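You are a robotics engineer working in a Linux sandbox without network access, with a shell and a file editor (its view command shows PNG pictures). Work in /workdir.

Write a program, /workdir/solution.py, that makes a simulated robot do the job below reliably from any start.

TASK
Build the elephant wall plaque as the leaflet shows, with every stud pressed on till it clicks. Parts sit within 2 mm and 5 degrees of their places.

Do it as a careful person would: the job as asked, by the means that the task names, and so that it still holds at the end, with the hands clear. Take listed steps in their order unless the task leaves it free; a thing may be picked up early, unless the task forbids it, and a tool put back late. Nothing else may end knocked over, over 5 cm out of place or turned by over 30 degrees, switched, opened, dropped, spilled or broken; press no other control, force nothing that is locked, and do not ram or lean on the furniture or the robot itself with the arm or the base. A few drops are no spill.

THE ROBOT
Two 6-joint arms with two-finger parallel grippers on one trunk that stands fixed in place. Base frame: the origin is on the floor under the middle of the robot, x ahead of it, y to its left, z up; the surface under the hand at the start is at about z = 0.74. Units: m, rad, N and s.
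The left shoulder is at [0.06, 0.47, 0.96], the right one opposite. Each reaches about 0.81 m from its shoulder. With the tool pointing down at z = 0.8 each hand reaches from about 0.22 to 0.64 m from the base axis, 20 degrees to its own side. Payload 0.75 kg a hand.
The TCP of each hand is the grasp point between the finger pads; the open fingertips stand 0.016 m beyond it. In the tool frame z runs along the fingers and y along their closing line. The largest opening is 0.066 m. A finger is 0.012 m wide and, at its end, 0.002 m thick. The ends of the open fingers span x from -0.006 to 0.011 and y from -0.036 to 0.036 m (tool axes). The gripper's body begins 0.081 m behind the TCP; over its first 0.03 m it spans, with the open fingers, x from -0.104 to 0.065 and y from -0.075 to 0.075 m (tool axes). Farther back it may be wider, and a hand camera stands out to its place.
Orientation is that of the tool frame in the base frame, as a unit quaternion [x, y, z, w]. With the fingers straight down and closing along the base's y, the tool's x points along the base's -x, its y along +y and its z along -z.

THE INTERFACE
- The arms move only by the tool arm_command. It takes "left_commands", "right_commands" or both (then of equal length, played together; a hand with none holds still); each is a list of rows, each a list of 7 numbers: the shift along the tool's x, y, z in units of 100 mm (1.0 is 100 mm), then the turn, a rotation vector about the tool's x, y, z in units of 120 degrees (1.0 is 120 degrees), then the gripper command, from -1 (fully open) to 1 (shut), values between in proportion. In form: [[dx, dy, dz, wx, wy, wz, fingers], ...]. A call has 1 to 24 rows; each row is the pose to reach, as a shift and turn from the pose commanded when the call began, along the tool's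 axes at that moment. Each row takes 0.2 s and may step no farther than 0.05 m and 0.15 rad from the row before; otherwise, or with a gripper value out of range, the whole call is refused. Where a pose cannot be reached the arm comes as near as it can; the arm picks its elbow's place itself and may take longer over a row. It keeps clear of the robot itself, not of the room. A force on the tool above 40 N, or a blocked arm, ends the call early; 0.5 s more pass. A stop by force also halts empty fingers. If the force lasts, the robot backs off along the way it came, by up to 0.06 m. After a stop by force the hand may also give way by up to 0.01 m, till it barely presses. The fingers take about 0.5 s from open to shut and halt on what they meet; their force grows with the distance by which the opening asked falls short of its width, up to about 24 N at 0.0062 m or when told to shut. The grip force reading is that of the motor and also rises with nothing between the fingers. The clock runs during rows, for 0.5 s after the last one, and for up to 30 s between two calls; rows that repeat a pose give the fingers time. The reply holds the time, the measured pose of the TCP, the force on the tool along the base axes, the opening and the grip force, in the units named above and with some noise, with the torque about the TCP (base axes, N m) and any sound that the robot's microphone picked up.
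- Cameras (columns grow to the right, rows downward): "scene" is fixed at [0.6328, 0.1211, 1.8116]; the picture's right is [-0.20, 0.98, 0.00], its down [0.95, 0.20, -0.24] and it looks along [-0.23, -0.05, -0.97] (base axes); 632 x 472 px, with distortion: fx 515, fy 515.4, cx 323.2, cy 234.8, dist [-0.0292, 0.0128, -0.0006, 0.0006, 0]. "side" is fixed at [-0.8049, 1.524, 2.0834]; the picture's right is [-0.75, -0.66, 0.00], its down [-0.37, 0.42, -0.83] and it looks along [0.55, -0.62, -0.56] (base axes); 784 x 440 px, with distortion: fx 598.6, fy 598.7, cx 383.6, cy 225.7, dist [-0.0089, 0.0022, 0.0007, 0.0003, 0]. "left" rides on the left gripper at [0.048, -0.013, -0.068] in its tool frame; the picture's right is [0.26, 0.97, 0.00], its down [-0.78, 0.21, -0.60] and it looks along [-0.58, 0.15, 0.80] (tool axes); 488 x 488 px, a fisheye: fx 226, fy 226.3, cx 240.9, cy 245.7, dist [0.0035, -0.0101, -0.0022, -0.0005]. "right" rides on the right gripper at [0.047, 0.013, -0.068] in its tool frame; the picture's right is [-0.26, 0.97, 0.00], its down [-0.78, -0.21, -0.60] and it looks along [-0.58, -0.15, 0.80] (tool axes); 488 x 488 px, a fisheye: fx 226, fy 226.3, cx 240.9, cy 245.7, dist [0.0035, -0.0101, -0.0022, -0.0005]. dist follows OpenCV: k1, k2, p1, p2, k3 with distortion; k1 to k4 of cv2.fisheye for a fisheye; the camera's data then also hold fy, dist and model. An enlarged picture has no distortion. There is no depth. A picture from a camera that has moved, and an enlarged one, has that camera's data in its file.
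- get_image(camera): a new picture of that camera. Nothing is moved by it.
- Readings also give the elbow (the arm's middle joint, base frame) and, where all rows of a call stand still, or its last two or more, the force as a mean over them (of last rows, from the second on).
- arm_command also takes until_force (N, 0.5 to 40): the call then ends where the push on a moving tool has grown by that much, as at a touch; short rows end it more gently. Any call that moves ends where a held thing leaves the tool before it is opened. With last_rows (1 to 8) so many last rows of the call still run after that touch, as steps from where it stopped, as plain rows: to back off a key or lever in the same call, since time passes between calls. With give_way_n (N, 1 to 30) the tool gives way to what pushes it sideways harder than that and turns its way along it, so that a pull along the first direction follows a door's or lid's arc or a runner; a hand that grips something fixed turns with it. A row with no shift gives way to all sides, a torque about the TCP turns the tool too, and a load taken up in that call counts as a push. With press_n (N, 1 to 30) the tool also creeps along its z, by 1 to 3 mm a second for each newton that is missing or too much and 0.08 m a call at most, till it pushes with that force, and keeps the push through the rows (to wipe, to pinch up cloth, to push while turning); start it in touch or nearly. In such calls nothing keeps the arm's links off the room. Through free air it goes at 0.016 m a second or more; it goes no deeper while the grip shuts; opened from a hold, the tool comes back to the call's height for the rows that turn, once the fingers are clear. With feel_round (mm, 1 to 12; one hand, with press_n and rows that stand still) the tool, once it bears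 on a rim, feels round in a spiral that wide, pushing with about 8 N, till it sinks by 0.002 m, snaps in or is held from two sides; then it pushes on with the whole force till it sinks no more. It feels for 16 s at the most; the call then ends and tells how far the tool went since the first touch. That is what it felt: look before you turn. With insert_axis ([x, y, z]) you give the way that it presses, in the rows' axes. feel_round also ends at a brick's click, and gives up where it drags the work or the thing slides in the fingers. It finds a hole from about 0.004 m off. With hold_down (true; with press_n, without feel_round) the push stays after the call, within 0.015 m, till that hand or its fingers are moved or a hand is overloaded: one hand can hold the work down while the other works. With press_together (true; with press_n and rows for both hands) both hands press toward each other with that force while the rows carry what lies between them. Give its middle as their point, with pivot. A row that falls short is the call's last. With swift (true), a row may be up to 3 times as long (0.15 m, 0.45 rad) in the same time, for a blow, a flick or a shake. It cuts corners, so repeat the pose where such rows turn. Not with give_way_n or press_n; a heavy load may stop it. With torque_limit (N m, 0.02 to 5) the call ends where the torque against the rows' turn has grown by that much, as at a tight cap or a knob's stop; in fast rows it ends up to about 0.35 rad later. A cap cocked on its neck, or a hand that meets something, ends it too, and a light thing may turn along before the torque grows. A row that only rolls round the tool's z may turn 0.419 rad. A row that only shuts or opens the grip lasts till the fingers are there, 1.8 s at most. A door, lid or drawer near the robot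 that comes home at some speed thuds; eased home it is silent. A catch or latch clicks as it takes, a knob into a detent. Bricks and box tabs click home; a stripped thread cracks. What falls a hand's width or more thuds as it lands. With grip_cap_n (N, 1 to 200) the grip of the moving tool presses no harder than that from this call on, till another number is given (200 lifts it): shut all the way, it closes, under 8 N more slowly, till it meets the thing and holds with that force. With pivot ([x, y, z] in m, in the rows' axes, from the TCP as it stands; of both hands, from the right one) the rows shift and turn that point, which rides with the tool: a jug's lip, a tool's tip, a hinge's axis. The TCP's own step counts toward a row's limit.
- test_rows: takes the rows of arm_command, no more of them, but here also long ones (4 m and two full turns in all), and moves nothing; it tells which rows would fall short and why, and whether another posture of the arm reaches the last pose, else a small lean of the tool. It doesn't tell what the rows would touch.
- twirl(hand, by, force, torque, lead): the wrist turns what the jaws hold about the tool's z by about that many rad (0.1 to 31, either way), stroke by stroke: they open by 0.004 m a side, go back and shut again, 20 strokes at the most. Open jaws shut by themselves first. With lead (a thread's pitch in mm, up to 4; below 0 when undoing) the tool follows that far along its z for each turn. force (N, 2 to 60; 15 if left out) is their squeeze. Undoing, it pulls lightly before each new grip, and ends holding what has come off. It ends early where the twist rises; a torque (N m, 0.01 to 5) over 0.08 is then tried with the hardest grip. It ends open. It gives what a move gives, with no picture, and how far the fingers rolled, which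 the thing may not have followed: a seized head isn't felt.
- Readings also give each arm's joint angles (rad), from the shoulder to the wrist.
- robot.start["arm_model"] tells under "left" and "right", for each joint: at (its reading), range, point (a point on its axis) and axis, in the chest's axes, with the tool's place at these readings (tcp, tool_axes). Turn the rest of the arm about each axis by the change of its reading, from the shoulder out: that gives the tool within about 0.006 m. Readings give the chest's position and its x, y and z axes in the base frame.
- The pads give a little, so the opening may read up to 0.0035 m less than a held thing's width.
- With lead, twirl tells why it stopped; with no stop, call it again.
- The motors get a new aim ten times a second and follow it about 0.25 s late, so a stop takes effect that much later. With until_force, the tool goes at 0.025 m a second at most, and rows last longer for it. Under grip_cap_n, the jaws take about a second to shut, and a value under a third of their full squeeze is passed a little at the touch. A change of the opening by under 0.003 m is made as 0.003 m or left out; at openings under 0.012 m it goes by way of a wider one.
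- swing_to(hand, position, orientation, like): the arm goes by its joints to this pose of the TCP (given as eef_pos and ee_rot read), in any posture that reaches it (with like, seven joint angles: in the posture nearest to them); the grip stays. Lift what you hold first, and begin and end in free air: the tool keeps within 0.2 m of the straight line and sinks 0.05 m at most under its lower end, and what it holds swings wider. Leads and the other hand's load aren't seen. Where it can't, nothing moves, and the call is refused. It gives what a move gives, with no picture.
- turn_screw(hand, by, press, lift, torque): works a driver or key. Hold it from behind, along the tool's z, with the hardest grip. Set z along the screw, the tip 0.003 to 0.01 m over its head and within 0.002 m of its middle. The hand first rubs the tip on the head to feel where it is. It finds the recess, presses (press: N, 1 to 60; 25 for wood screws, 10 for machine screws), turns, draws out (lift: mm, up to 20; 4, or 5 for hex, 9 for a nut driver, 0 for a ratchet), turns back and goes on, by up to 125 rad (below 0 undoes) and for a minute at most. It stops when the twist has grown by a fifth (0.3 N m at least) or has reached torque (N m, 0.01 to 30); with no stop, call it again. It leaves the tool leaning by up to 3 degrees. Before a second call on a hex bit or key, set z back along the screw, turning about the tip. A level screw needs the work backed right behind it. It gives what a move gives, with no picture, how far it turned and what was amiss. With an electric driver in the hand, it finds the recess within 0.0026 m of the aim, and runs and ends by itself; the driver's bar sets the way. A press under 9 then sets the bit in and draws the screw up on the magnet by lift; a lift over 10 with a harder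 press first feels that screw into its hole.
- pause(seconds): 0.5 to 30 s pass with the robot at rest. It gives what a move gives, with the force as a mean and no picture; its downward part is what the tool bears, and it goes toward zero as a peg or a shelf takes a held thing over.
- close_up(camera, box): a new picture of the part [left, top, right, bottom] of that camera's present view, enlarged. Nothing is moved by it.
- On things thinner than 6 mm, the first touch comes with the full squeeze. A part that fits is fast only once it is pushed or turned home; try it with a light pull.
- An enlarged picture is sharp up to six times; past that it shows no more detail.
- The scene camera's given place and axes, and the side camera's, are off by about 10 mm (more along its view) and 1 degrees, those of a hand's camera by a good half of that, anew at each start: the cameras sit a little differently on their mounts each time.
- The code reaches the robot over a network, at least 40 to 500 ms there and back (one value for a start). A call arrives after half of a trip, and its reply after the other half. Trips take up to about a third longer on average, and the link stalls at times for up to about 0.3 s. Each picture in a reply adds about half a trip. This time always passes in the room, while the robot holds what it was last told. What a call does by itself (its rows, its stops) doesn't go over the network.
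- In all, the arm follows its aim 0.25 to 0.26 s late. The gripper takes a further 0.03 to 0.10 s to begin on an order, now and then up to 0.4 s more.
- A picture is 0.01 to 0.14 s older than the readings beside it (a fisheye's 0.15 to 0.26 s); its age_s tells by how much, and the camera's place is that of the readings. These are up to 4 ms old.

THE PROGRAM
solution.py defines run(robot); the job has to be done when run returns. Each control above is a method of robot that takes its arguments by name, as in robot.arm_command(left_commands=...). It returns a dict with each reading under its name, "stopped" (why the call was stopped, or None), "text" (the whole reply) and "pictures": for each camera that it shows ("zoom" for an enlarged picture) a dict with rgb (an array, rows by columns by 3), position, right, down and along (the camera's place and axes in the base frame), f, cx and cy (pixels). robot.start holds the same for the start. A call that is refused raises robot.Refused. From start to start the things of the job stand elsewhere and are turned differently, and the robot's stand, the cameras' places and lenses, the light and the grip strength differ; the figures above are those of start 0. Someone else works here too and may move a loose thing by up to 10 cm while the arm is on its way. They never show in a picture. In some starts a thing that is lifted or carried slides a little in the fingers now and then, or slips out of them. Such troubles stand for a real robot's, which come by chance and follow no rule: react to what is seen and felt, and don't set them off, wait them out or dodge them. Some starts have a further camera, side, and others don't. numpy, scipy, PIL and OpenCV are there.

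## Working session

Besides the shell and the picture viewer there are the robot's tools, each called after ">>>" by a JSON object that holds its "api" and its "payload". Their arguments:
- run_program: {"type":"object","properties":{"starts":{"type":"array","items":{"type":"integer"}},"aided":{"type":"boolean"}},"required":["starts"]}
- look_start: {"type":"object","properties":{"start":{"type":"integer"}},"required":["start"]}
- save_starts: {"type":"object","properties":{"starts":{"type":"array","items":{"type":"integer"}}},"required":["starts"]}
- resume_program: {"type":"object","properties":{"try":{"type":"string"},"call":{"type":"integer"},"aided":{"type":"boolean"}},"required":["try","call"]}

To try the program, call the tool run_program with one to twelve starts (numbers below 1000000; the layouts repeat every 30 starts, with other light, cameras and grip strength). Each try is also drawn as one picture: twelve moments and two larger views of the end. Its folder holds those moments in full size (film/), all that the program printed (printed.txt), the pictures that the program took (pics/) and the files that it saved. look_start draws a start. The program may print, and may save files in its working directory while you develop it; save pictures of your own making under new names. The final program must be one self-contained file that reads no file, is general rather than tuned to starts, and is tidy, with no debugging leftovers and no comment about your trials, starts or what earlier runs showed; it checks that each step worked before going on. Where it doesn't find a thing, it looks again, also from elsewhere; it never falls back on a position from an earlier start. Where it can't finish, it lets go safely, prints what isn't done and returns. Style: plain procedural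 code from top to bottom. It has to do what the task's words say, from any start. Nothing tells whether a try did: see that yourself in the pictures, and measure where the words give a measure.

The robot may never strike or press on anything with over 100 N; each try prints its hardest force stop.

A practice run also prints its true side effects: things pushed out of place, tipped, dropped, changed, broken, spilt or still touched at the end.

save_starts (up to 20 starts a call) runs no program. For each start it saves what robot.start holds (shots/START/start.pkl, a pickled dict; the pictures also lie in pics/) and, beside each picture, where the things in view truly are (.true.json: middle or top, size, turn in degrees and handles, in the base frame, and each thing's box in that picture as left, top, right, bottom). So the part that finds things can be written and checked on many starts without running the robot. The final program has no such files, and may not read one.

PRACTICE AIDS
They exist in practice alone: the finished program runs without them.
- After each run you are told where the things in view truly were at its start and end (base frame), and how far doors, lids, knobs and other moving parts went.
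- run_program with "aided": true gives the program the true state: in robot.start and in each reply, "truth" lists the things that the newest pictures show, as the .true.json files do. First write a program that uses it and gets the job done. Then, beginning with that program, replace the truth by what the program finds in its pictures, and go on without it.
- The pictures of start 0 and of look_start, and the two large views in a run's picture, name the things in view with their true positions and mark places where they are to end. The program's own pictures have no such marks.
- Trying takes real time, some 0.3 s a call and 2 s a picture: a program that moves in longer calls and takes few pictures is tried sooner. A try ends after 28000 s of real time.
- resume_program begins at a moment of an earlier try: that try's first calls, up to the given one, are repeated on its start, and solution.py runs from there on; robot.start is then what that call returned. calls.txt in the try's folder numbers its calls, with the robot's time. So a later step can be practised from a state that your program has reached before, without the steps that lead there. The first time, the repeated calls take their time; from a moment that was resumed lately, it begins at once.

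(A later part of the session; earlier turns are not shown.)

```bash
cd /workdir; ls; wc -l src/*.py dev/*.py dev/*.sh; cat dev/mk.sh dev/full.py dev/dbg.py; ls runs | tail -5
```

```text
__pycache__
dev
pics
runs
shots
solution.py
src
start0
    11 src/s0_head.py
   221 src/s1_models.py
   216 src/s2_vision.py
   101 src/s3_kin.py
   183 src/s4_move.py
   289 src/s5_look.py
   147 src/s6_plan.py
   336 src/s7_work.py
    49 src/s9_run.py
    24 dev/c1.py
     9 dev/c2.py
    30 dev/c3.py
    21 dev/c4.py
    34 dev/cam.py
    14 dev/d1.py
    25 dev/d2.py
    15 dev/d3.py
    42 dev/dbg.py
    22 dev/e1.py
    18 dev/e2.py
    28 dev/e3.py
    31 dev/e4.py
    25 dev/e5.py
    34 dev/e6.py
    18 dev/e7.py
    35 dev/e8.py
    11 dev/e9.py
     7 dev/ed.py
    30 dev/explib.py
    15 dev/f1.py
    16 dev/f2.py
    18 dev/f3.py
     9 dev/full.py
     7 dev/g1.py
    28 dev/k1.py
    25 dev/k10.py
    15 dev/k11.py
    27 dev/k2.py
    16 dev/k3.py
    20 dev/k4.py
    29 dev/k5.py
     9 dev/k6.py
    20 dev/k7.py
    10 dev/k8.py
    25 dev/k9.py
     7 dev/l1.py
    10 dev/l10.py
    14 dev/l2.py
     9 dev/l3.py
    20 dev/l4.py
    11 dev/l5.py
    14 dev/l6.py
    19 dev/l7.py
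     9 dev/l8.py
     8 dev/l9.py
    38 dev/m1.py
    39 dev/m2.py
    81 dev/m3.py
    25 dev/m4.py
    14 dev/mont.py
    40 dev/p1.py
    12 dev/r1.py
    10 dev/r2.py
    10 dev/rest.py
    15 dev/s1.py
    14 dev/s2.py
    40 dev/s3.py
    16 dev/s4.py
    16 dev/s5.py
    13 dev/show.py
    11 dev/t1.py
    16 dev/t2.py
    26 dev/t3.py
    20 dev/t4.py
    28 dev/t5.py
    19 dev/t6.py
     8 dev/t7.py
    16 dev/t8.py
    44 dev/util.py
    10 dev/v1.py
    13 dev/x1.py
    34 dev/x2.py
    24 dev/x3.py
    57 dev/xlib.py
     3 dev/mk.sh
     8 dev/mkr.sh
  3156 total
#!/bin/sh
# mk.sh exp.py : experiment on top of src (without s9)
cd /workdir; cat src/s[0-9]*.py dev/dbg.py dev/$1 > solution.py; python -m py_compile solution.py
job = run
def run(robot):
    robot = Spy(robot)
    try:
        job(robot)
    except BaseException as e:
        import traceback; print(traceback.format_exc()[-400:])
    finally:
        dump(robot)


# ---- debugging aids (stripped from the final build)
import pickle, time, resource
np.set_printoptions(precision=2, suppress=True, linewidth=200)
TRACE, LOG, DBG, SNAPS, RECENT, BEGUN = [], [], [], {}, [], time.time()
LIMIT = 2400
def dbg(*a):
    DBG.append("[%d] " % len(LOG) + " ".join(str(x) for x in a))
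def slim(p):
    return {k: v for k, v in p.items() if isinstance(k, str) and k != "rgb"}
class Spy:
    def __init__(s, robot): s.robot = robot; s.start = robot.start; s.Refused = robot.Refused
    def __getattr__(s, name):
        def f(**k):
            if time.time() - BEGUN > LIMIT: raise KeyboardInterrupt("time limit")
            r = getattr(s.robot, name)(**k)
            LOG.append({"name": name, "args": k, "reply": {a: b for a, b in r.items() if a not in ("pictures", "text")}, "pics": dict(r.get("pictures") or {}),
                        "plaque": WORK["plaque"], "q": {h: (a["q"], a.get("aim")) for h, a in ARMS.items()}})
            if LOG[-1]["pics"]: RECENT.append(LOG[-1])
            while len(RECENT) > 4:
                e = RECENT.pop(0); e["pics"] = {c: slim(p) for c, p in e["pics"].items()}
            if len(LOG) % 50 == 0:
                dbg("TIME %.0f cpu %.0f mem %d" % (time.time() - BEGUN, time.process_time(), resource.getrusage(0).ru_maxrss // 1024))
                open("dbg.txt", "w").write("\n".join(DBG) + "\n")
            return r
        return f
def dump(robot):
    for e in RECENT: e["pics"] = {c: slim(p) for c, p in e["pics"].items()}
    arms = {h: dict(a, lens=slim(a["lens"])) for h, a in ARMS.items()}
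    dbg("TIME %.0f cpu %.0f mem %d" % (time.time() - BEGUN, time.process_time(), resource.getrusage(0).ru_maxrss // 1024))
    pickle.dump({"log": LOG, "arms": arms, "work": WORK, "snaps": SNAPS}, open("log.pkl", "wb"))
    open("dbg.txt", "w").write("\n".join(DBG) + "\n")
def deg(T):
    v = untwist(T); v[3:] = np.degrees(v[3:]); return v.round(1)
def snapshot():
    SNAPS[len(LOG)] = pickle.dumps(({h: dict(a, lens=slim(a["lens"])) for h, a in ARMS.items()}, WORK))
def restore(text):
    import base64
    arms, work = pickle.loads(base64.b64decode(text)); ARMS.update(arms); WORK.update(work)
    for m in KIT.values():
        if "marks" in m: prepare(m)
020_start4
021_start0
021_start13
021_start2
022_start0
```

```bash
cd /workdir; cat src/s0_head.py src/s1_models.py src/s4_move.py
```

```text
"""Builds the elephant wall plaque: ten flat parts go over the pins, then ten studs are pressed on.

Lengths are in mm and poses are 4 x 4 matrices.  Every thing has its own frame on its top face, z up.
The hand cameras measure each thing by its printed marks, and the hand is steered by what they see.
"""
import cv2
import numpy as np
from numpy.linalg import inv, norm
from scipy.optimize import least_squares
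from scipy.spatial.transform import Rotation


# ---------------------------------------------------------------- small geometry

def pose(rotation=np.eye(3), place=(0, 0, 0)):
    result = np.eye(4)
    result[:3, :3], result[:3, 3] = rotation, place
    return result


def twist(v):
    """The pose of a shift v[:3] and a rotation vector v[3:]."""
    return pose(Rotation.from_rotvec(v[3:6]).as_matrix(), v[:3])


def untwist(T):
    return np.r_[T[:3, 3], Rotation.from_matrix(T[:3, :3]).as_rotvec()]


def flat(x=0, y=0, z=0, yaw=0):
    return twist(np.array([x, y, z, 0, 0, yaw], float))


def yaw_of(T):
    return np.arctan2(T[1, 0], T[0, 0])


def tilt_of(T):
    return np.arccos(np.clip(T[2, 2], -1, 1))


def carry(T, points):
    return np.asarray(points, float) @ T[:3, :3].T + T[:3, 3]


def raised(T, height):
    return flat(z=height) @ T


def lifted(points, z=0.0):
    points = np.asarray(points, float)
    return np.concatenate([points, np.full(points.shape[:-1] + (1,), z)], -1)


def polygon(text):
    return np.array(text.replace(",", " ").split(), float).reshape(-1, 2)


def circle(centre, radius, count=32):
    angles = np.arange(count) * 2 * np.pi / count
    return np.add(centre, radius * np.c_[np.cos(angles), np.sin(angles)])


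def box(x0, y0, x1, y1):
    return np.array([[x0, y0], [x1, y0], [x1, y1], [x0, y1]], float)


def walk(shape, step, first=0.5):
    """Points evenly spread round a closed polygon, with the normals there."""
    edges = np.roll(shape, -1, 0) - shape
    lengths = norm(edges, axis=1)
    ends = np.cumsum(lengths)
    count = max(4, round(ends[-1] / step))
    at = (np.arange(count) + first) * ends[-1] / count
    k = np.searchsorted(ends, at)
    along = edges[k] / lengths[k, None]
    return shape[k] + along * (at - ends[k] + lengths[k])[:, None], along[:, ::-1] * [1, -1]


# ---------------------------------------------------------------- the kit

# The dark line that is printed just inside the edge of each part, and the other marks on the top faces.
BODY = polygon("""
    -86.9,17.4 -85.9,19.9 -84.3,21.7 -83,22.4 -79.7,23.6 -74.7,24.2 -64.8,24.4 -58.3,25 -34.5,28.2 -21,29.6
    -18.7,28.7 25.2,28.6 27.5,30 34.5,29.2 41.3,27.8 46.6,26.2 53.1,23.5 59.5,19.4 68.6,14.5 73.4,11.3 76,8.8
    78.2,5.6 80.8,-0.6 87.3,-22.7 87,-28 83.2,-24.3 77.8,-6.5 74.9,2.1 72,6.5 68.9,8.8 67.5,8.2 68.2,4.3
    68.9,-1.5 69,-6.3 67.6,-18.3 64.3,-15.7 61.3,-14 58,-12.9 53.5,-12.8 49,-14.3 45.5,-16.8 43,-20 41.3,-24.6
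    33.3,-24.6 31.3,-20.6 28.6,-17.7 25,-15.7 20.1,-14.6 16.4,-15 11.5,-17.1 8.1,-20.3 5.6,-24.9 -8.3,-25.1
    -10.8,-20.4 -13.9,-17.2 -19,-14.9 -23.4,-14.6 -27.3,-15.5 -30.9,-17.4 -33.9,-20.4 -36.4,-25.6 -46,-25.6
    -48.6,-20.5 -52.4,-16.9 -58.5,-14.5 -62.6,-14.7 -65.6,-15.5 -69,-17.5 -72.2,-20.6 -77.6,-17.4 -81.3,-14.3
    -83.7,-10.6 -85.3,-6.9 -86.6,-0.7 -87.4,13.8""")
LEG = polygon("""
    -10.8,27.7 -9.7,31.1 -7.8,33.6 -5.1,35.7 -1.7,36.8 1.6,36.8 5.1,35.7 7.8,33.6 9.6,31.3 10.8,27.9 10.9,24.3
    9.9,-13 10.9,-36 -13.9,-36 -13.9,-31.2 -10,-24.2 -8.9,-8.3 -10.9,25.7""")
TRUNK = polygon("""
    -40.5,27 -36.5,34.4 -32.6,38.4 -29.5,39.8 -25.2,39.4 -21,37.2 -18.1,34.6 -15.4,31.2 -13.4,27.7 -12.2,23.7
    -11.2,9.6 -9.7,-4.9 -8.8,-8.9 -6.1,-13.5 -3.3,-16.6 0.4,-19 6.2,-14.6 13.5,-7 20.4,3.7 23.4,6.7 27.4,8.3
    30.5,8.5 34.4,7.5 37.4,5.1 39.3,2.6 40.4,-1.7 39.7,-6.5 33.9,-18 30.4,-24 25.8,-29.8 20.7,-33.7 14.7,-36.9
    9.4,-38.9 3.3,-39.9 -3.4,-39.2 -9.5,-36.2 -14.4,-32.2 -18.3,-27.6 -20.9,-23.7 -23.4,-18.5 -25,-12.7
    -25.6,-6.6 -25.8,12.1 -25.2,21.8 -25.8,24.8 -28.5,28.7 -33.3,23.9 -35.4,22.7 -37.6,22.7 -39.8,24.3""")
HOWDAH = polygon("""
    -21.9,-25.4 -21.9,-3.1 -24.4,-1.1 -23.7,2 -21.3,5.6 -18.6,8.6 -15.2,11.8 -9.4,16.2 -3.1,19.2 -3.4,22.5
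    -2.4,24.1 0,25.1 2.4,24.1 3.4,22.5 3.1,19.2 9.4,16.2 15.2,11.8 18.6,8.6 21.3,5.6 23.7,2 24.4,-1.1 21.9,-3.1
    21.9,-25.4""")
HOWDAH_DOTS = polygon("""
    -19.2,-3.5 -19.2,-12.3 -19.2,-16.8 -19.2,-21.3 -16.1,-22.6 -11.6,-22.6 -7.2,-22.6 -2.8,-22.6 1.7,-22.6
    6.1,-22.6 10.6,-22.6 15,-22.6 19.3,-22.4 19.3,-18 19.2,-13.5 19.2,-4.6 20.6,-0.6 19.9,2.8 17,6.3 13.8,9.3
    10.4,12.2 6.7,14.5 2.6,16.4 -1.6,17 -5.6,15.1 -9.4,12.8 -12.9,10.1 -16.2,7.1 -19.2,3.8 -21.5,0.1""")
HEAD = polygon("""
    -28.4,6.6 -27.4,12.3 -26.5,16 -24.6,20.1 -22.8,22.3 -20.9,24 -17.4,26.2 -13.5,27.6 -8.9,28.8 -1.4,29.2
    7,28.1 12.1,26.2 16,24.1 18.9,21.4 22.1,17.2 24.1,13.7 25.8,9.7 27.4,4.7 28.1,0.8 28.5,-4.4 28.2,-9.8
    27.1,-14.7 25.5,-18.3 22.8,-21.1 18.9,-23.5 14.6,-25.3 10.1,-26.7 2.3,-28.6 -3.4,-29.1 -9.3,-28.9
    -13.1,-27.7 -16,-25.9 -18.9,-23.2 -22.4,-18.3 -25.6,-12 -27.4,-5.9 -28.5,1.4""")
TUSK = polygon("""
    -23.6,-15.1 -22.6,-14.6 -11.6,-18.8 -2.4,-19.4 -1,-20.5 -1,-22.5 -2.1,-24.7 -4,-25.9 -7.5,-25.9 -12.2,-24.8
    -14.9,-23.5 -19.6,-19.7""")
CAP = polygon("""
    -23.6,20.8 -15.6,24.8 -5.9,28.1 1.8,28.5 4.6,27.9 6.4,26.4 5.9,25 3,22.8 -0.3,21 -4.9,19.3 -12.3,18.6
    -21.7,19.2""")
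CLOTH = polygon("""
    -29.7,-17.3 -27.2,18.7 -26.3,20.1 -24.6,20.9 24.6,20.9 26.3,20.1 27.2,18.7 29.7,-17.3 29.4,-19.2 28.1,-20.6
    26.2,-21 -26.2,-21 -28.1,-20.6 -29.4,-19.2""")
CLOTH_BAND = polygon("-27.4,-18.7 -24.9,18.6 24.9,18.6 27.4,-18.7")
CLOTH_FLOWER = polygon("""
    0,16 -1.9,15.4 -3.8,13.5 -6.2,13 -7.6,11.9 -8.3,10 -7.7,6.9 -8.3,4.4 -7.9,2.6 -6.9,1.3 -3.7,0.3 -2.3,-1.2
    0,-2.2 2.3,-1.2 3.7,0.3 6.9,1.3 7.9,2.6 8.3,4.4 7.7,6.9 8.3,10 7.6,11.9 6.2,13 3.8,13.5 1.9,15.4""")
EAR = polygon("""
    -18.8,6.3 -18.5,10.6 -18,13.6 -16.6,17.1 -15,19.9 -12.2,23.1 -9.5,25.2 -6.1,26.4 -3.5,26.5 -0.4,26.3
    4.4,25.2 7.3,24.1 9.8,22.7 12.5,20.1 15,16.8 17,12.5 18.4,7.5 18.8,2.6 18.2,-2.6 16.1,-10.3 14.1,-14.8
    11.6,-18.1 8.1,-21.9 3.2,-25.5 0.1,-26.5 -2.6,-26.2 -5.4,-24.5 -8.5,-21.7 -11.9,-17.7 -14,-14.2 -15.5,-11.3
    -16.8,-7.6 -18.3,-1.3""")
EAR_LINE = polygon("""
    -16,6.2 -15.7,10 -15.2,13.1 -13.6,16.8 -12.1,19 -10.1,21.2 -7,23.2 -5.3,23.5 0,23.3 5,21.9 8.3,20.1
    10.6,17.8 12.5,15.4 15.1,9.5 15.7,6.4 16,2.5 15.2,-2.5 14.1,-7.1 11.5,-13.4 9.5,-16.4 6.7,-19.1 3.3,-21.9
    1.4,-23 0,-23.5 -1.8,-23.3 -3.8,-22 -6.3,-19.8 -10.2,-15.4 -13.1,-9.5 -14.3,-6.1 -15.4,-1.3""")
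PETAL = polygon("0,6 1.4,6.7 3.6,8.7 5.1,12.7 4.4,14 2.7,15.7 0,17 -2.7,15.7 -4.4,14 -5.1,12.7 -3.6,8.7 -1.4,6.7")

ORANGE, RED, YELLOW, PINK = (175, 87, 45), (145, 50, 43), (185, 147, 30), (165, 69, 93)
WHITE, INK, TEAL, GREEN, WOOD = (195, 195, 195), (45, 28, 22), (45, 110, 105), (42, 97, 58), (135, 110, 78)
BRASS, BLACK = (150, 112, 42), (30, 30, 30)
THICK = 10.0        # of every flat part
RIM = 0.9           # from the dark line to the edge


def part(colour, line, holes, bore, marks=()):
    """A mark is (colour, polygon, width of its stroke or 0 if it is filled)."""
    marks = list(marks) + [(INK, line, 0.55)] + [(INK, circle(hole, bore), 0) for hole in holes]
    points, outward = walk(line if cv2.contourArea(line.astype(np.float32), True) > 0 else line[::-1], 2.0)
    edge = points + RIM * outward
    return {"colour": colour, "line": line, "holes": np.array(holes), "marks": marks, "step": 1.0, "grain": 0.05,
            "edge": edge, "thick": THICK, "rims": np.array([lifted(edge), lifted(edge, -THICK)]),
            "outward": lifted(outward)}


def stud(colour, radius, thick, bevel, inlay=0):
    """A round stud with a bevelled top, which may bear a disc of another colour."""
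    round_ = circle((0, 0), 1, 48)
    rims = np.array([lifted(round_ * (radius - bevel)), lifted(round_ * radius, -bevel), lifted(round_ * radius, -thick)])
    outward, rings = lifted(round_), list(rims)
    if inlay:
        rings.append(lifted(round_ * inlay))
        rims = np.concatenate([rims, np.tile(rings[-1], (3, 1, 1))], 1)
        outward = np.vstack([outward, -outward])
    return {"colour": colour, "edge": round_ * radius, "thick": thick, "rims": rims, "outward": outward,
            "sites": np.vstack(rings), "normals": np.tile(lifted(round_), (len(rings), 1)),
            "holes": np.zeros((1, 2)), "radius": radius, "inlay": inlay}


def plaque():
    corners = ((140, 96), (-140, 96), (-140, -96), (140, -96))
    band = np.vstack([circle(corner, 4)[np.arange(8 * k, 8 * k + 9) % 32] for k, corner in enumerate(corners)])
    dots, across = walk(np.roll(band, -9, 0), 7.0227, first=0.931)
    marks = [(RED, band, 3.3), (GREEN, box(-70.2, -91.3, 136, -89.1), 0)]
    for centre in ((118, 74), (-118, -74)):
        shapes = [(TEAL, carry(flat(*centre, 0, k * np.pi / 4), lifted(PETAL))[:, :2]) for k in range(8)]
        for colour, shape in shapes + [(YELLOW, circle(centre, 5))]:
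            marks += [(colour, shape, 0), (INK, shape, 0.45)]
    return {"colour": WHITE, "around": WOOD, "line": box(-148, -104, 148, 104), "marks": marks, "step": 3.0,
            "grain": 0.1, "dots": (dots, across[:, ::-1] * [1, -1])}


KIT = {
    "plaque": plaque(),
    "body": part(ORANGE, BODY, [(-74.23, 17.13), (-73.24, -2.83), (-16.32, -0.94), (21.64, -1.01)], 3.3,
                 [(INK, circle((86.4, -28.6), 5.2), 0)]),
    "leg": part(ORANGE, LEG, [(0, 26), (0, -18)], 3.3),
    "trunk": part(ORANGE, TRUNK, [(-16.38, -12.28), (29.57, -0.36)], 3.3),
    "howdah": part(RED, HOWDAH, [(0, -0.5), (0, -17.5)], 3.25,
                   [(YELLOW, circle(dot, 0.85), 0) for dot in HOWDAH_DOTS] + [(YELLOW, box(-21.6, -10.2, 21.6, -8.65), 0)]),
    "head": part(ORANGE, HEAD, [(-13.45, 9.22), (16.54, 7.22), (17.56, -12.73)], 3.43,
                 [(RED, CAP, 0), (WHITE, TUSK, 0), (INK, TUSK, 0.5),
                  (WHITE, circle((-13.5, 9.2), 8.5), 0), (INK, circle((-13.5, 9.2), 8.5), 0.5)]),
    "cloth": part(YELLOW, CLOTH, [(-19, -7), (19, -7)], 3.37,
                  [(RED, CLOTH_BAND, 2.0), (GREEN, CLOTH_FLOWER, 0), (YELLOW, circle((0, 6.93), 3.8), 0),
                   (RED, circle((0, 6.93), 2.6), 0)]),
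    "ear": part(PINK, EAR, [(-5.08, 10.38), (-4.1, -9.6)], 3.5, [(WHITE, EAR_LINE, 0.5)]),
    "yellow stud": stud(YELLOW, 10.0, 10.7, 1.22, 3.45),
    "mirror stud": stud(BRASS, 8.03, 10.7, 1.22, 5.76),
    "black stud": stud(BLACK, 6.5, 10.7, 1.22),
    "pin": stud(WOOD, 2.95, 17, 1.0),
}


# The plaque's pins: x, y and height.
PINS = {
    "trunk": (-114, 14, 16.6), "eye": (-68, 26, 26.8), "upper neck": (-38, 24, 37), "lower neck": (-37, 4, 29.4),
    "front back": (20, 6, 26.8), "rear back": (58, 6, 26.8), "roof": (39, 64, 16.6), "seat": (39, 47, 9),
    "hip 1": (-24, -22, 9), "hip 2": (14, -22, 9), "hip 3": (56, -22, 9), "hip 4": (92, -20, 9),
    "foot 1": (-30.88, -65.46, 16.6), "foot 2": (12.46, -65.97, 16.6),
    "foot 3": (57.54, -65.97, 16.6), "foot 4": (99.64, -63.33, 16.6),
}
LAYER = 10.1

# The leaflet's steps in their order: the kind of thing, the layers below it and the pins for its holes.
STEPS = (
    [("body", 0, ["upper neck", "lower neck", "front back", "rear back"])]
    + [("leg", 0, [f"hip {k}", f"foot {k}"]) for k in (1, 2, 3, 4)]
    + [("howdah", 0, ["roof", "seat"]), ("trunk", 0, ["trunk", "eye"])]
    + [("cloth", 1, ["front back", "rear back"]), ("head", 1, ["eye", "upper neck", "lower neck"])]
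    + [("ear", 2, ["upper neck", "lower neck"])]
    + [("yellow stud", 1, [f"foot {k}"]) for k in (1, 2, 3, 4)]
    + [("mirror stud", 1, ["trunk"]), ("mirror stud", 3, ["upper neck"]), ("mirror stud", 1, ["roof"])]
    + [("mirror stud", 2, ["front back"]), ("mirror stud", 2, ["rear back"]), ("black stud", 2, ["eye"])]
)


def place_of(kind, layers, pins):
    """The pose on the plaque that puts a thing's holes over these pins."""
    holes, spots = KIT[kind]["holes"] @ [1, 1j], np.array([PINS[pin][:2] for pin in pins]) @ [1, 1j]
    yaw = np.angle(np.vdot(holes - holes.mean(), spots - spots.mean()))
    middle = spots.mean() - holes.mean() * np.exp(1j * yaw)
    return flat(middle.real, middle.imag, layers * LAYER + KIT[kind]["thick"] + 0.5 * ("radius" in KIT[kind]), yaw)


# ---------------------------------------------------------------- moving

ARMS = {}       # for each hand: its chain as told and as calibrated, its camera, its readings and its last command
WORK = {"plaque": None, "loose": [], "fitted": [], "clicks": 0, "doubt": None}
FAILED = {}     # the plaque's pose, the things off it and on it


def set_up(robot):
    for hand in ("left", "right"):
        chain = read_chain(robot.start, hand)
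        mount = inv(read_tool(robot.start, hand)) @ read_camera(robot.start["pictures"][hand])
        ARMS[hand] = {"hand": hand, "told": chain, "true": chain, "mount": mount, "camera": mount,
                      "lens": robot.start["pictures"][hand], "opening": 66, "way": np.zeros(6), "load": None, "thing": None}
    note(robot.start)
    for arm in ARMS.values():
        arm["aim"] = arm["q"] + sag(arm, arm["q"])[0]
    for model in KIT.values():
        if "marks" in model:
            prepare(model)


def note(reply):
    """Keeps a reply's readings.  The joint angles are coarse, so the tool's pose is blended into them."""
    for hand, arm in ARMS.items():
        q = np.array(reply[hand + "_joint angles"])[JOINTS]
        T, jacobian = forward(arm["told"], q)
        weights = 0.0007 / np.repeat([0.1, 0.0008], 3)
        rows, misses = jacobian * weights[:, None], gap(T, read_tool(reply, hand)) * weights
        arm["q"] = q + np.linalg.solve(rows.T @ rows + np.eye(6), rows.T @ misses)
        arm["width"], arm["push"] = 1000 * reply[hand + "_gripper_width"], reply[hand + "_ft_force"][2]
    WORK["clicks"] += any(sound in str(reply.get("heard", "")) for sound in ("snap", "click"))
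    if reply.get("heard"): dbg("HEARD", reply["heard"])  #D


def tool(arm):
    return forward(arm["true"], arm["q"])[0]


def sag(arm, q):
    """How far each joint's command has to lie beyond q for the arm's weight, and how far for its friction."""
    lever = -forward(arm["told"], q)[1][2, 1] / 500
    return (np.array([0, 9.8 - 29.4 * lever, -9, 0, 0, 0]) / 1000,
            np.array([5.5, 15.2 * lever - 2.8, 7, 2, 2.5, 4.5]) / 1000)


def play(robot, arm, aims):
    """Sends joint commands as rows.  Returns the last reply."""
    for first in range(0, len(aims), 24):
        base = inv(forward(arm["told"], arm["aim"])[0])
        steps = [untwist(base @ forward(arm["told"], aim)[0]) for aim in aims[first:first + 24]]
        rows = [np.round(np.r_[v[:3] / 100, v[3:] / np.radians(120), 1 - arm["opening"] / 33], 5).tolist() for v in steps]
        reply = robot.arm_command(**{arm["hand"] + "_commands": rows})
        note(reply)
        arm["aim"] = arm["q"] if reply["stopped"] else aims[first:first + 24][-1]
        if reply["stopped"]:
            dbg("STOPPED", reply["stopped"])  #D
            break
    return reply


def move(robot, arm, *goals, rest=3):
    """Takes the tool along straight lines through these poses, and lets it come to rest."""
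    path, aims = [arm["q"]], []
    for goal in goals:
        path += line(arm["true"], path[-1], goal)
    for before, q in zip(path, path[1:]):
        arm["way"] = np.clip(arm["way"] + (q - before) / 0.002, -1, 1)
        weight, friction = sag(arm, q)
        aims.append(q + weight + arm["way"] * friction)
    if np.abs(aims[0] - path[1] + path[0] - arm["aim"]).max() > 0.03:
        aims.insert(0, arm["q"] + sag(arm, arm["q"])[0])
    if play(robot, arm, aims + aims[-1:] * rest)["stopped"]:
        raise RuntimeError(f"the {arm['hand']} arm met something on its way")
    if rest:
        weight, friction = sag(arm, arm["q"])
        slack = np.clip(arm["aim"] - arm["q"] - weight, -friction - 0.008, friction + 0.008)
        arm["aim"] = arm["q"] + weight + 0.6 * slack + 0.4 * arm["way"] * friction


def nudge(robot, arm, shift):
    """Shifts the command without any turn, which the arm follows most truly."""
    count = int(norm(shift) / 8) + 1
    start = forward(arm["told"], arm["aim"])[0]
    shift = start[:3, :3] @ forward(arm["true"], arm["aim"])[0][:3, :3].T @ shift
    aims = [solve(arm["told"], flat(*shift * (k + 1) / count) @ start, arm["aim"]) for k in range(count)]
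    return play(robot, arm, aims + aims[-1:])


def ease(robot, arm):
    """Takes the push off whatever the tool bears on."""
    slack = arm["q"] + sag(arm, arm["q"])[0]
    steps = int(np.abs(slack - arm["aim"]).max() / 0.03) + 1
    play(robot, arm, list(np.linspace(arm["aim"], slack, steps + 1)[1:]) + [slack])


def grip(robot, arm, opening):
    arm["opening"] = np.clip(opening, 0, 66)
    return play(robot, arm, [arm["aim"]] * 3)


def sink(robot, arm, goal, point, gates, room, force=7):
    """Lowers the tool to goal, or till the push reads force (N).  Returns the height that is left.

    It steers a point that rides with the tool.  A gate is a height at which something could be met;
    there the point has to be in line to within room."""
    waited = 0
    for _ in range(36):
        T, jacobian = forward(arm["true"], arm["q"])
        miss = carry(goal, point) - carry(T, point)
        height, miss = -miss[2], miss * [1, 1, 0]
        TRACE.append("%.1f/%.1f/%.0f" % (height, norm(miss), arm["push"]))  #D
        if height < 0.7 or arm["push"] > force:
            break
        gate = max([gate for gate in gates if gate < height + 1], default=None)
        if gate is None:
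            drop = min(height + 0.3, 7 if arm["push"] < 5 else 3)
        elif height > gate + 4:
            drop = min(height - gate - 2.5, 7)
        elif norm(miss) > room and waited < 7:
            drop, waited = 0.4, waited + 1
        else:
            drop = min(max(height - gate, 0) + 3, height + 0.3)
        if gates and height < max(gates) - 2:
            miss = miss * max(0, 1 - 0.4 / (norm(miss) + 1e-9))
        across = jacobian[:3, 0] / norm(jacobian[:3, 0])
        shift = np.clip(0.45 * miss, -3, 3) - [0, 0, drop]
        if abs(miss @ across) > 0.25:
            way = np.sign(miss @ across)
            shift += (way - arm["way"][0]) * 0.0039 * jacobian[:3, 0]
            arm["way"][0] = way
        if nudge(robot, arm, shift)["stopped"]:
            raise RuntimeError(f"the {arm['hand']} arm was stopped on its way down")
    dbg("sink s%.0f" % stretch(arm["true"], tool(arm)), " ".join(TRACE)); TRACE.clear()  #D
    return height


def press(robot, arm, point, force, depth):
    """Pushes a point of the tool down, harder each time, till a click, this force (N) or this depth is reached.

    Each soft joint is commanded just so far beyond its place that the push is upright."""
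    clicks, start, slack = WORK["clicks"], tool(arm), arm["aim"] - arm["q"]
    jacobian = forward(arm["true"], arm["q"])[1]
    levers = jacobian[2] + np.cross(jacobian[3:].T, start[:3, :3] @ point)[:, 2]
    sunk = 0
    for push in np.arange(4, force + 8, 4):
        aim = solve(arm["true"], raised(start, -sunk), arm["q"]) + slack - push * levers / STIFFNESS
        steps = int(np.abs(aim - arm["aim"]).max() / 0.05) + 1
        reply = play(robot, arm, list(np.linspace(arm["aim"], aim, steps + 1)[1:]) + [aim])
        sunk = carry(start, point)[2] - carry(tool(arm), point)[2]
        TRACE.append("%.1f(%.1f,%.1f)%.0fN(%.0f,%.0f)" % (sunk, *(carry(tool(arm), point) - carry(start, point))[:2], arm["push"], *reply[arm["hand"] + "_ft_force"][:2]))  #D
        if reply["stopped"] or WORK["clicks"] > clicks or arm["push"] > force or sunk > depth:
            break
    dbg("press", " ".join(TRACE)); TRACE.clear()  #D
    ease(robot, arm)


def travel(robot, arm, goal, rest=3):
    """Goes up, across and down to goal.  A wide turn is made over the near half of the table."""
    start, stops = tool(arm), []
    wide = norm(gap(start, goal)[3:]) > 0.5
    for T in (start, goal):
        T = raised(T, max(0, WORK["plaque"][2, 3] + 62 - carry(T, TIP)[2]))
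        stops.append([T, flat(x=min(0, WORK["plaque"][0, 3] - 20 - T[0, 3]) * wide) @ T])
    way = [start] + stops[0] + stops[1][::-1] + [goal]
    move(robot, arm, *[T for before, T in zip(way, way[1:]) if T is goal or norm(gap(before, T)) > 2], rest=rest)


def park(robot, arm):
    """Takes a hand up and back to its own side, out of the other's way."""
    home = leaning(arm["told"]["points"][1] * [1, 0.9, 0] + [240, 0, 950])
    if norm(gap(tool(arm), home)[:3]) > 30:
        if WORK["plaque"] is None:
            move(robot, arm, home, rest=0)
        else:
            travel(robot, arm, home, rest=0)


def take_turn(robot, arm):
    for other in ARMS.values():
        if other is not arm:
            park(robot, other)
```

```bash
cd /workdir; cat src/s7_work.py src/s9_run.py
```

```text
# ---------------------------------------------------------------- finding things again

def look_at(robot, point, arms, shun=None):
    """Brings one of these arms' cameras over a point, turned away from the pose shun.  Returns that arm."""
    poses, costs = [], []
    for yaw in np.radians(np.arange(0, 360, 30)):
        for lean in (-0.35, 0, 0.35):
            for slant in (0.25, 0.55):
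                turn, ray = leaning((0, 0, 0), yaw, lean)[:3, :3], np.array([-np.sin(slant), 0, np.cos(slant)])
                poses.append(pose(turn, point - turn @ ([48, 0, -68] + 220 * ray)))
                costs.append(20 * (1 + (turn @ ray)[2]) + 2 * slant + (0 if shun is None else 4 * turn[:, 1] @ shun[:3, 1]))
    poses = np.array(poses)
    costs = np.array([costs + reach_costs(arm, poses, 0.3) for arm in arms])
    which, best = np.unravel_index(costs.argmin(), costs.shape)
    take_turn(robot, arms[which])
    travel(robot, arms[which], drawn_in(arms[which]["true"], poses[best]))
    return arms[which]


def forget(*things):
    WORK["loose"] = [other for other in WORK["loose"] if not any(other is thing for thing in things)]


def look_round(robot, point):
    """Looks anew at the things round a point, and from a second side if any are missing."""
    forget(*[thing for thing in WORK["loose"] if norm(thing["T"][:2, 3] - point[:2]) < 60])
    point, shun = np.r_[point[:2], WORK["plaque"][2, 3]], None
    for _ in range(2):
        if any(lacking(kind) for kind in KIT):
            arm = look_at(robot, point, list(ARMS.values()), shun)
            grip(robot, arm, 66)
            search(robot, arm, [kind for kind in KIT if lacking(kind)], point, 190)
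            shun = tool(arm)
    dbg("look round", point, " ".join("%s%.2f" % (t["kind"][:3], t["merit"]) for t in WORK["loose"]))  #D


def refind_plaque(robot, arm):
    """Measures the plaque from high above, wherever it has got to."""
    shun = None
    for _ in range(3):
        look_at(robot, WORK["plaque"][:3, 3], [arm], shun)
        picture, shun = shoot(robot, arm), tool(arm)
        found = seek_plaque(picture, WORK["plaque"][2, 3])
        if found is not None:
            yaw = yaw_of(inv(WORK["plaque"]) @ found)
            WORK["plaque"] = WORK["plaque"] @ flat(*(inv(WORK["plaque"]) @ found)[:2, 3], 0, np.arctan(np.tan(yaw)))
        if watch_plaque(picture):
            return
    raise RuntimeError("the plaque isn't to be seen")


def choose(robot, kind):
    """The loose thing of this kind to take next.  If none is known, the table is searched."""
    for x, strips in ((420, (200, 340, 480)), (560, (120, 270, 420)), (300, (0, 170, 340)), (480, (0, 270, 560))):
        for arm in ARMS.values():
            if not any(thing["kind"] == kind for thing in WORK["loose"]):
                grip(robot, arm, 66)
                survey(robot, arm, strips, x)
    things = [thing for thing in WORK["loose"] if thing["kind"] == kind]
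    if not things:
        raise RuntimeError(f"no {kind} is to be seen")
    return max(things, key=lambda thing: thing["merit"] + on_plaque(thing))


def on_plaque(thing):
    return (np.abs(carry(inv(WORK["plaque"]), thing["T"][:3, 3])[:2]) < KIT["plaque"]["line"].max(0)).all()


# ---------------------------------------------------------------- handling

LYING = (6, 6, 2, 0.01, 0.01, 0.15)         # how far a thing may be from where it was seen before
HELD = (4, 4, 2, 0.08, 0.08, 0.12)          # how far it may have shifted in the fingers
PLACED = (1.5, 1.5, 6, 0.06, 0.06, 0.04)    # how far it may be from its seat on the pins


def room_for(T, width, thing):
    """How much wider than a thing the fingers may open with the tool at T."""
    return 2 * np.clip(elbow_room(T[None], np.array([width]), obstacles(thing))[0] - 1.5, 2, 9)


def pick_up(robot, arm, thing, index):
    """Takes a loose thing by one of its grasps and lifts it."""
    kind = thing["kind"]
    grasp, width = grasps(kind)[0][index], grasps(kind)[1][index]
    take_turn(robot, arm)
    arm["opening"] = min(66, width + room_for(thing["T"] @ grasp, width, thing))
    travel(robot, arm, raised(thing["T"] @ grasp, 38))
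    for height in (16, 0):
        seen = measure(robot, arm, shoot(robot, arm), kind, thing["T"], LYING)
        if seen is None:
            forget(thing)
            WORK["doubt"] = thing["T"][:3, 3]
            raise RuntimeError(f"the {kind} isn't where it was")
        thing["T"] = seen
        if height:
            move(robot, arm, raised(seen @ grasp, height))
    failed = FAILED.setdefault((kind, arm["hand"]), np.zeros(len(grasps(kind)[1])))
    alike = norm(grasps(kind)[0][:, :2, 3] - grasp[:2, 3], axis=1) / 8 + 3 * (1 - np.abs(grasps(kind)[0][:, :2, 1] @ grasp[:2, 1])) < 1
    failed += 2 * alike
    WORK["doubt"] = thing["T"][:3, 3]
    left = sink(robot, arm, thing["T"] @ grasp, TIP, [9], 1.5)
    if left > 3:
        raise RuntimeError(f"the fingers don't get down beside the {kind}")
    grip(robot, arm, 0)
    dbg("picked", kind, "left %.1f" % left, "width %.1f/%.1f" % (arm["width"], width))  #D
    if not -4.5 < arm["width"] - width < 3:
        grip(robot, arm, width + 10)
        raise RuntimeError(f"the fingers have missed the {kind}")
    arm["load"], arm["thing"] = inv(tool(arm)) @ thing["T"], thing
    WORK["doubt"] = None
    move(robot, arm, raised(tool(arm), 30))
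    watch_load(robot, arm, shoot(robot, arm))


def watch_load(robot, arm, picture):
    """Measures how the held thing sits in the fingers."""
    kind = arm["thing"]["kind"]
    seen = measure(robot, arm, picture, kind, tool(arm) @ arm["load"], HELD) if arm["width"] > 6 else None
    if seen is None:
        raise RuntimeError(f"the {kind} has slipped")
    arm["load"] = inv(tool(arm)) @ seen


def easiest(arm, places):
    """Of several places on the plaque for the held thing, the easiest one for the hand."""
    poses = WORK["plaque"] @ np.array(places) @ inv(arm["load"])
    costs = reach_costs(arm, poses, 1)
    near = np.argsort(costs)[:60]
    room = np.array([elbow_room(poses[[k]], np.array([arm["width"]]), obstacles(arm["thing"]))[0] for k in near])
    roll = np.array([posture(arm["true"], poses[k])[5] for k in near])
    costs = costs[near] + (np.maximum(10 - room, 0) / 3) ** 2 + 0.1 * roll ** 2
    return places[near[costs.argmin()]], costs.min()


def line_up(robot, arm, place, spread):
    """Looks at the plaque and at the held thing.  Returns the tool's pose that puts the thing at its place."""
    picture = shoot(robot, arm)
    if not watch_plaque(picture, spread) and spread > 2:
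        here = tool(arm)
        refind_plaque(robot, arm)
        travel(robot, arm, here)
        picture = shoot(robot, arm)
    watch_load(robot, arm, picture)
    return WORK["plaque"] @ place @ inv(arm["load"])


def let_go(robot, arm, height=32):
    """Opens the fingers a little and lifts them clear."""
    thing = arm["thing"]
    ease(robot, arm)
    thing["T"] = tool(arm) @ arm["load"]
    grip(robot, arm, arm["width"] + 1 + min(9, room_for(tool(arm), arm["width"] + 1, thing)))
    arm["load"] = arm["thing"] = None
    move(robot, arm, raised(tool(arm), height))


def lay_down(robot, arm, places):
    """Lays the held thing on the plaque, to be taken up anew."""
    thing, place = arm["thing"], easiest(arm, places)[0]
    goal = WORK["plaque"] @ place @ inv(arm["load"])
    travel(robot, arm, raised(goal, 45))
    picture = shoot(robot, arm)
    watch_plaque(picture, 2)
    seen = measure(robot, arm, picture, thing["kind"], tool(arm) @ arm["load"], HELD)
    if seen is not None:
        arm["load"] = inv(tool(arm)) @ seen
    goal = WORK["plaque"] @ place @ inv(arm["load"])
    move(robot, arm, raised(goal, 14))
    sink(robot, arm, goal, arm["load"][:3, 3], [1], 2.5)
    let_go(robot, arm)
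    thing["T"] = WORK["plaque"] @ flat(*(inv(WORK["plaque"]) @ thing["T"])[:2, 3], place[2, 3], yaw_of(inv(WORK["plaque"]) @ thing["T"]))


def hole_heights(kind, T, place):
    """How far each hole of a thing at T is above its seat, and how far off its pin."""
    holes = lifted(KIT[kind]["holes"], -KIT[kind]["thick"])
    misses = carry(inv(WORK["plaque"]) @ T, holes) - carry(place, holes)
    return misses[:, 2], norm(misses[:, :2], axis=1)


def put_on(robot, arm, place, pins):
    """Lowers the held thing over its pins, a part to its seat and a stud till it grips."""
    kind = arm["thing"]["kind"]
    model, foot = KIT[kind], place[2, 3] - KIT[kind]["thick"]
    gates = np.array([PINS[pin][2] - foot for pin in pins])
    lead = lifted(np.average(model["holes"], 0, gates ** 4), -model["thick"])
    enough, seat = (1.5, 0) if "marks" in model else (2, 1.2)
    travel(robot, arm, raised(WORK["plaque"] @ place @ inv(arm["load"]), max(gates.max() + 14, 55 - foot)))
    goal, height = line_up(robot, arm, place, 4), gates.max() + 6
    for offset in ((0, 0), (0, 0), (0.8, 0), (-0.5, 0.7), (-0.5, -0.7), (0, 0)):
        if not np.isfinite(reach_costs(arm, drawn_in(arm["true"], goal)[None], 1)[0]) or stretch(arm["true"], goal) > STRETCH + 5:
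            raise RuntimeError(f"the {kind} sits too badly in the fingers")
        for _ in range(3):
            move(robot, arm, raised(goal, height))
            goal = line_up(robot, arm, place, 1)
            turn = gap(tool(arm), goal)[3:]
            dbg("lined up", deg(inv(WORK["plaque"] @ place) @ tool(arm) @ arm["load"]))  #D
            if norm(turn[:2]) < 0.025 + 0.02 * ("radius" in model) and abs(turn[2]) * np.ptp(model["holes"], axis=0).max() < 0.8:
                break
        left = sink(robot, arm, flat(*offset, seat) @ goal, carry(arm["load"], lead), list(gates - seat), 0.6, 9)
        if left < enough:
            return
        ease(robot, arm)
        goal = line_up(robot, arm, place, 1.5)
        heights = hole_heights(kind, tool(arm) @ arm["load"], place)[0]
        dbg("STUCK", heights, deg(inv(WORK["plaque"] @ place) @ tool(arm) @ arm["load"]))  #D
        if heights.max() < enough + 1 or (heights < gates - 3).all():
            return
        height = min(heights.max(), gates.max()) + 5
    raise RuntimeError(f"the {kind} doesn't go on its pins")


def push_on(robot, arm, thing, near, force, depth):
    """Pushes a thing down with a corner of the shut fingertips, as near to a point of its top as there is room."""
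    model, spots = KIT[thing["kind"]], np.zeros((1, 2))
    if "marks" in model:
        spots = np.mgrid[-90:90:4, -40:40:4].reshape(2, -1).T
        spots = spots[[cv2.pointPolygonTest(model["edge"].astype(np.float32), spot.tolist(), True) > 4.5 for spot in spots]]
    spots = carry(thing["T"], lifted(spots[np.argsort(norm(spots - near, axis=1))[:30]]))
    poses, corners, costs = [], [], []
    for yaw in np.radians(np.arange(0, 360, 20)):
        for lean in LEANS[LEANS != 0]:
            turn, corner = leaning((0, 0, 0), yaw, lean)[:3, :3], TIP + [6.5 if lean > 0 else -4, 0, 0]
            poses += [pose(turn, spot - turn @ corner) for spot in spots]
            corners += [corner] * len(spots)
            costs += list(0.2 * np.arange(len(spots)) + (lean / 0.3) ** 2 - turn[:, 1] @ tool(arm)[:3, 1])
    poses = np.array(poses)
    costs = costs + reach_costs(arm, poses, 0.6) + 3 * np.maximum(3 - elbow_room(poses, np.zeros(len(poses)), obstacles(thing)), 0)
    goal, corner = poses[costs.argmin()], corners[costs.argmin()]
    dbg("push on %.1f lean %.0f" % (costs.min(), np.degrees(np.arcsin(goal[2, 0]))))  #D
    arm["opening"] = 0
    move(robot, arm, raised(goal, 36), raised(goal, 10))
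    sink(robot, arm, raised(goal, -1.5), corner, [2.5], 1, 4.5)
    press(robot, arm, corner, force, depth)
    move(robot, arm, raised(tool(arm), 35), rest=0)
    grip(robot, arm, 50)


def make_sure(robot, arm, thing, place, pins, clicks):
    """Looks whether a thing is on its pins, and pushes a part down to its seat and a stud till it clicks."""
    kind = thing["kind"]
    is_stud = "radius" in KIT[kind]
    gates = np.array([PINS[pin][2] for pin in pins]) - place[2, 3] + KIT[kind]["thick"]
    for attempt in range(5):
        if is_stud and WORK["clicks"] > clicks:
            return
        picture = shoot(robot, arm)
        watch_plaque(picture, 2)
        seen = measure(robot, arm, picture, kind, WORK["plaque"] @ place, PLACED)
        seen = measure(robot, arm, picture, kind, thing["T"], PLACED) if seen is None else seen
        if seen is None:
            break
        thing["T"] = seen
        heights, misses = hole_heights(kind, seen, place)
        dbg("CHECK", kind, heights, misses)  #D
        if misses.max() > 2 + 0.1 * heights.max() or (heights > gates - 1).any():
            break
        if (attempt > 0 and heights.max() < 0.65) if is_stud else heights.max() < 1.3:
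            return
        near = np.average(KIT[kind]["holes"], 0, np.maximum(heights, 0.1) ** 2)
        push_on(robot, arm, thing, near, 29 if is_stud else 14, heights.max() + 5)
    if is_stud and WORK["clicks"] > clicks:
        return
    WORK["doubt"] = thing["T"][:3, 3]
    raise RuntimeError(f"the {kind} doesn't sit at its place")


def advance(robot, kind, place, pins):
    """Takes a thing one leg of its way.  Says whether it now sits at its place."""
    thing = choose(robot, kind)
    cost, arm, index, end = plan(thing, place)
    dbg("PLAN", kind, arm["hand"], "%.1f" % cost, np.degrees(LEANS[index % len(LEANS)]), "final" if end is place else deg(end), "at", grasps(kind)[0][index][:2, 3].round(), "%.0f" % np.degrees(yaw_of(grasps(kind)[0][index])))  #D
    if not np.isfinite(cost):
        WORK["doubt"] = thing["T"][:3, 3]
        raise RuntimeError(f"no hand can bring the {kind} to its place")
    pick_up(robot, arm, thing, index)
    FAILED.clear()
    if end is not place:
        lay_down(robot, arm, turns_of(kind, end))
        return False
    place, clicks = easiest(arm, turns_of(kind, place))[0], WORK["clicks"]
    put_on(robot, arm, place, pins)
    let_go(robot, arm)
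    make_sure(robot, arm, thing, place, pins, clicks)
    forget(thing)
    WORK["fitted"].append((kind, place))
    return True


def clear_up(robot):
    """After a trouble: empties the hands, lifts them, and looks again where things may have changed."""
    for arm in ARMS.values():
        ease(robot, arm)
        if arm["thing"] is not None and arm["width"] > 6:
            lay_down(robot, arm, resting_places(arm["thing"]["kind"], obstacles(arm["thing"])))
        elif arm["thing"] is not None:
            WORK["doubt"] = (tool(arm) @ arm["load"])[:3, 3]
            forget(arm["thing"])
            arm["load"] = arm["thing"] = None
        low = WORK["plaque"][2, 3] + 62 - carry(tool(arm), TIP)[2]
        if low > 5:
            move(robot, arm, raised(tool(arm), low))
    point, WORK["doubt"] = WORK["doubt"], None
    if point is not None:
        look_round(robot, point)


def draw_nearer(robot):
    """Slides the plaque a little toward the robot, by one of its middle pins."""
    pin, (poses, widths, own) = flat(*PINS["front back"]), grasps("pin")
    costs = np.array([own + reach_costs(arm, WORK["plaque"] @ pin @ poses, 1) for arm in ARMS.values()])
    which, index = np.unravel_index(costs.argmin(), costs.shape)
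    arm, grasp = list(ARMS.values())[which], pin @ poses[index]
    take_turn(robot, arm)
    arm["opening"] = 24
    travel(robot, arm, raised(WORK["plaque"] @ grasp, 45))
    if not watch_plaque(shoot(robot, arm)):
        refind_plaque(robot, arm)
        travel(robot, arm, raised(WORK["plaque"] @ grasp, 45))
    move(robot, arm, raised(WORK["plaque"] @ grasp, 22))
    if sink(robot, arm, WORK["plaque"] @ grasp, TIP, [15], 1.5) < 4:
        grip(robot, arm, 0)
        start = tool(arm)
        for _ in range(24):
            miss = gap(tool(arm), flat(x=-38) @ start)[:3]
            TRACE.append(str(miss.round()))  #D
            if miss[0] > -2 or nudge(robot, arm, np.clip(0.7 * miss, -4, 4))["stopped"]:
                break
        dbg("drag", " ".join(TRACE)); TRACE.clear()  #D
        ease(robot, arm)
        WORK["plaque"] = flat(*gap(start, tool(arm))[:2]) @ WORK["plaque"]
        grip(robot, arm, 24)
    move(robot, arm, raised(tool(arm), 45))
    refind_plaque(robot, arm)


# ---------------------------------------------------------------- the job

def get_ready(robot):
    """Finds the plaque, learns the arms' errors on it and finds the things in the trays."""
    WORK["plaque"] = find_plaque(robot)
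    for arm in ARMS.values():
        calibrate(robot, arm)
        survey(robot, arm, (200, 340, 480))
    if WORK["plaque"][0, 3] > 455:
        draw_nearer(robot)


def build(robot):
    """Works through the leaflet.  Stops at a step that fails in all its tries."""
    for kind, layers, pins in STEPS[len(WORK["fitted"]):]:
        snapshot()  #D
        troubled = False
        for _ in range(14):
            try:
                if troubled:
                    clear_up(robot)
                    troubled = False
                if advance(robot, kind, place_of(kind, layers, pins), pins):
                    break
            except (RuntimeError, robot.Refused) as trouble:
                print(f"Trying again: {trouble}.")
                dbg("TROUBLE", trouble)  #D
                troubled = True
        else:
            return


def run(robot):
    set_up(robot)
    try:
        get_ready(robot)
        build(robot)
    except (RuntimeError, robot.Refused) as trouble:
        print(f"Giving up: {trouble}.")
    try:
        clear_up(robot)
        for arm in ARMS.values():
            park(robot, arm)
    except (RuntimeError, robot.Refused) as trouble:
        print(f"The hands couldn't be drawn back: {trouble}.")
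    missing = [kind for kind, _, _ in STEPS[len(WORK["fitted"]):]]
    print("Not fitted: " + ", ".join(missing) + "." if missing else "The plaque is built.")
```

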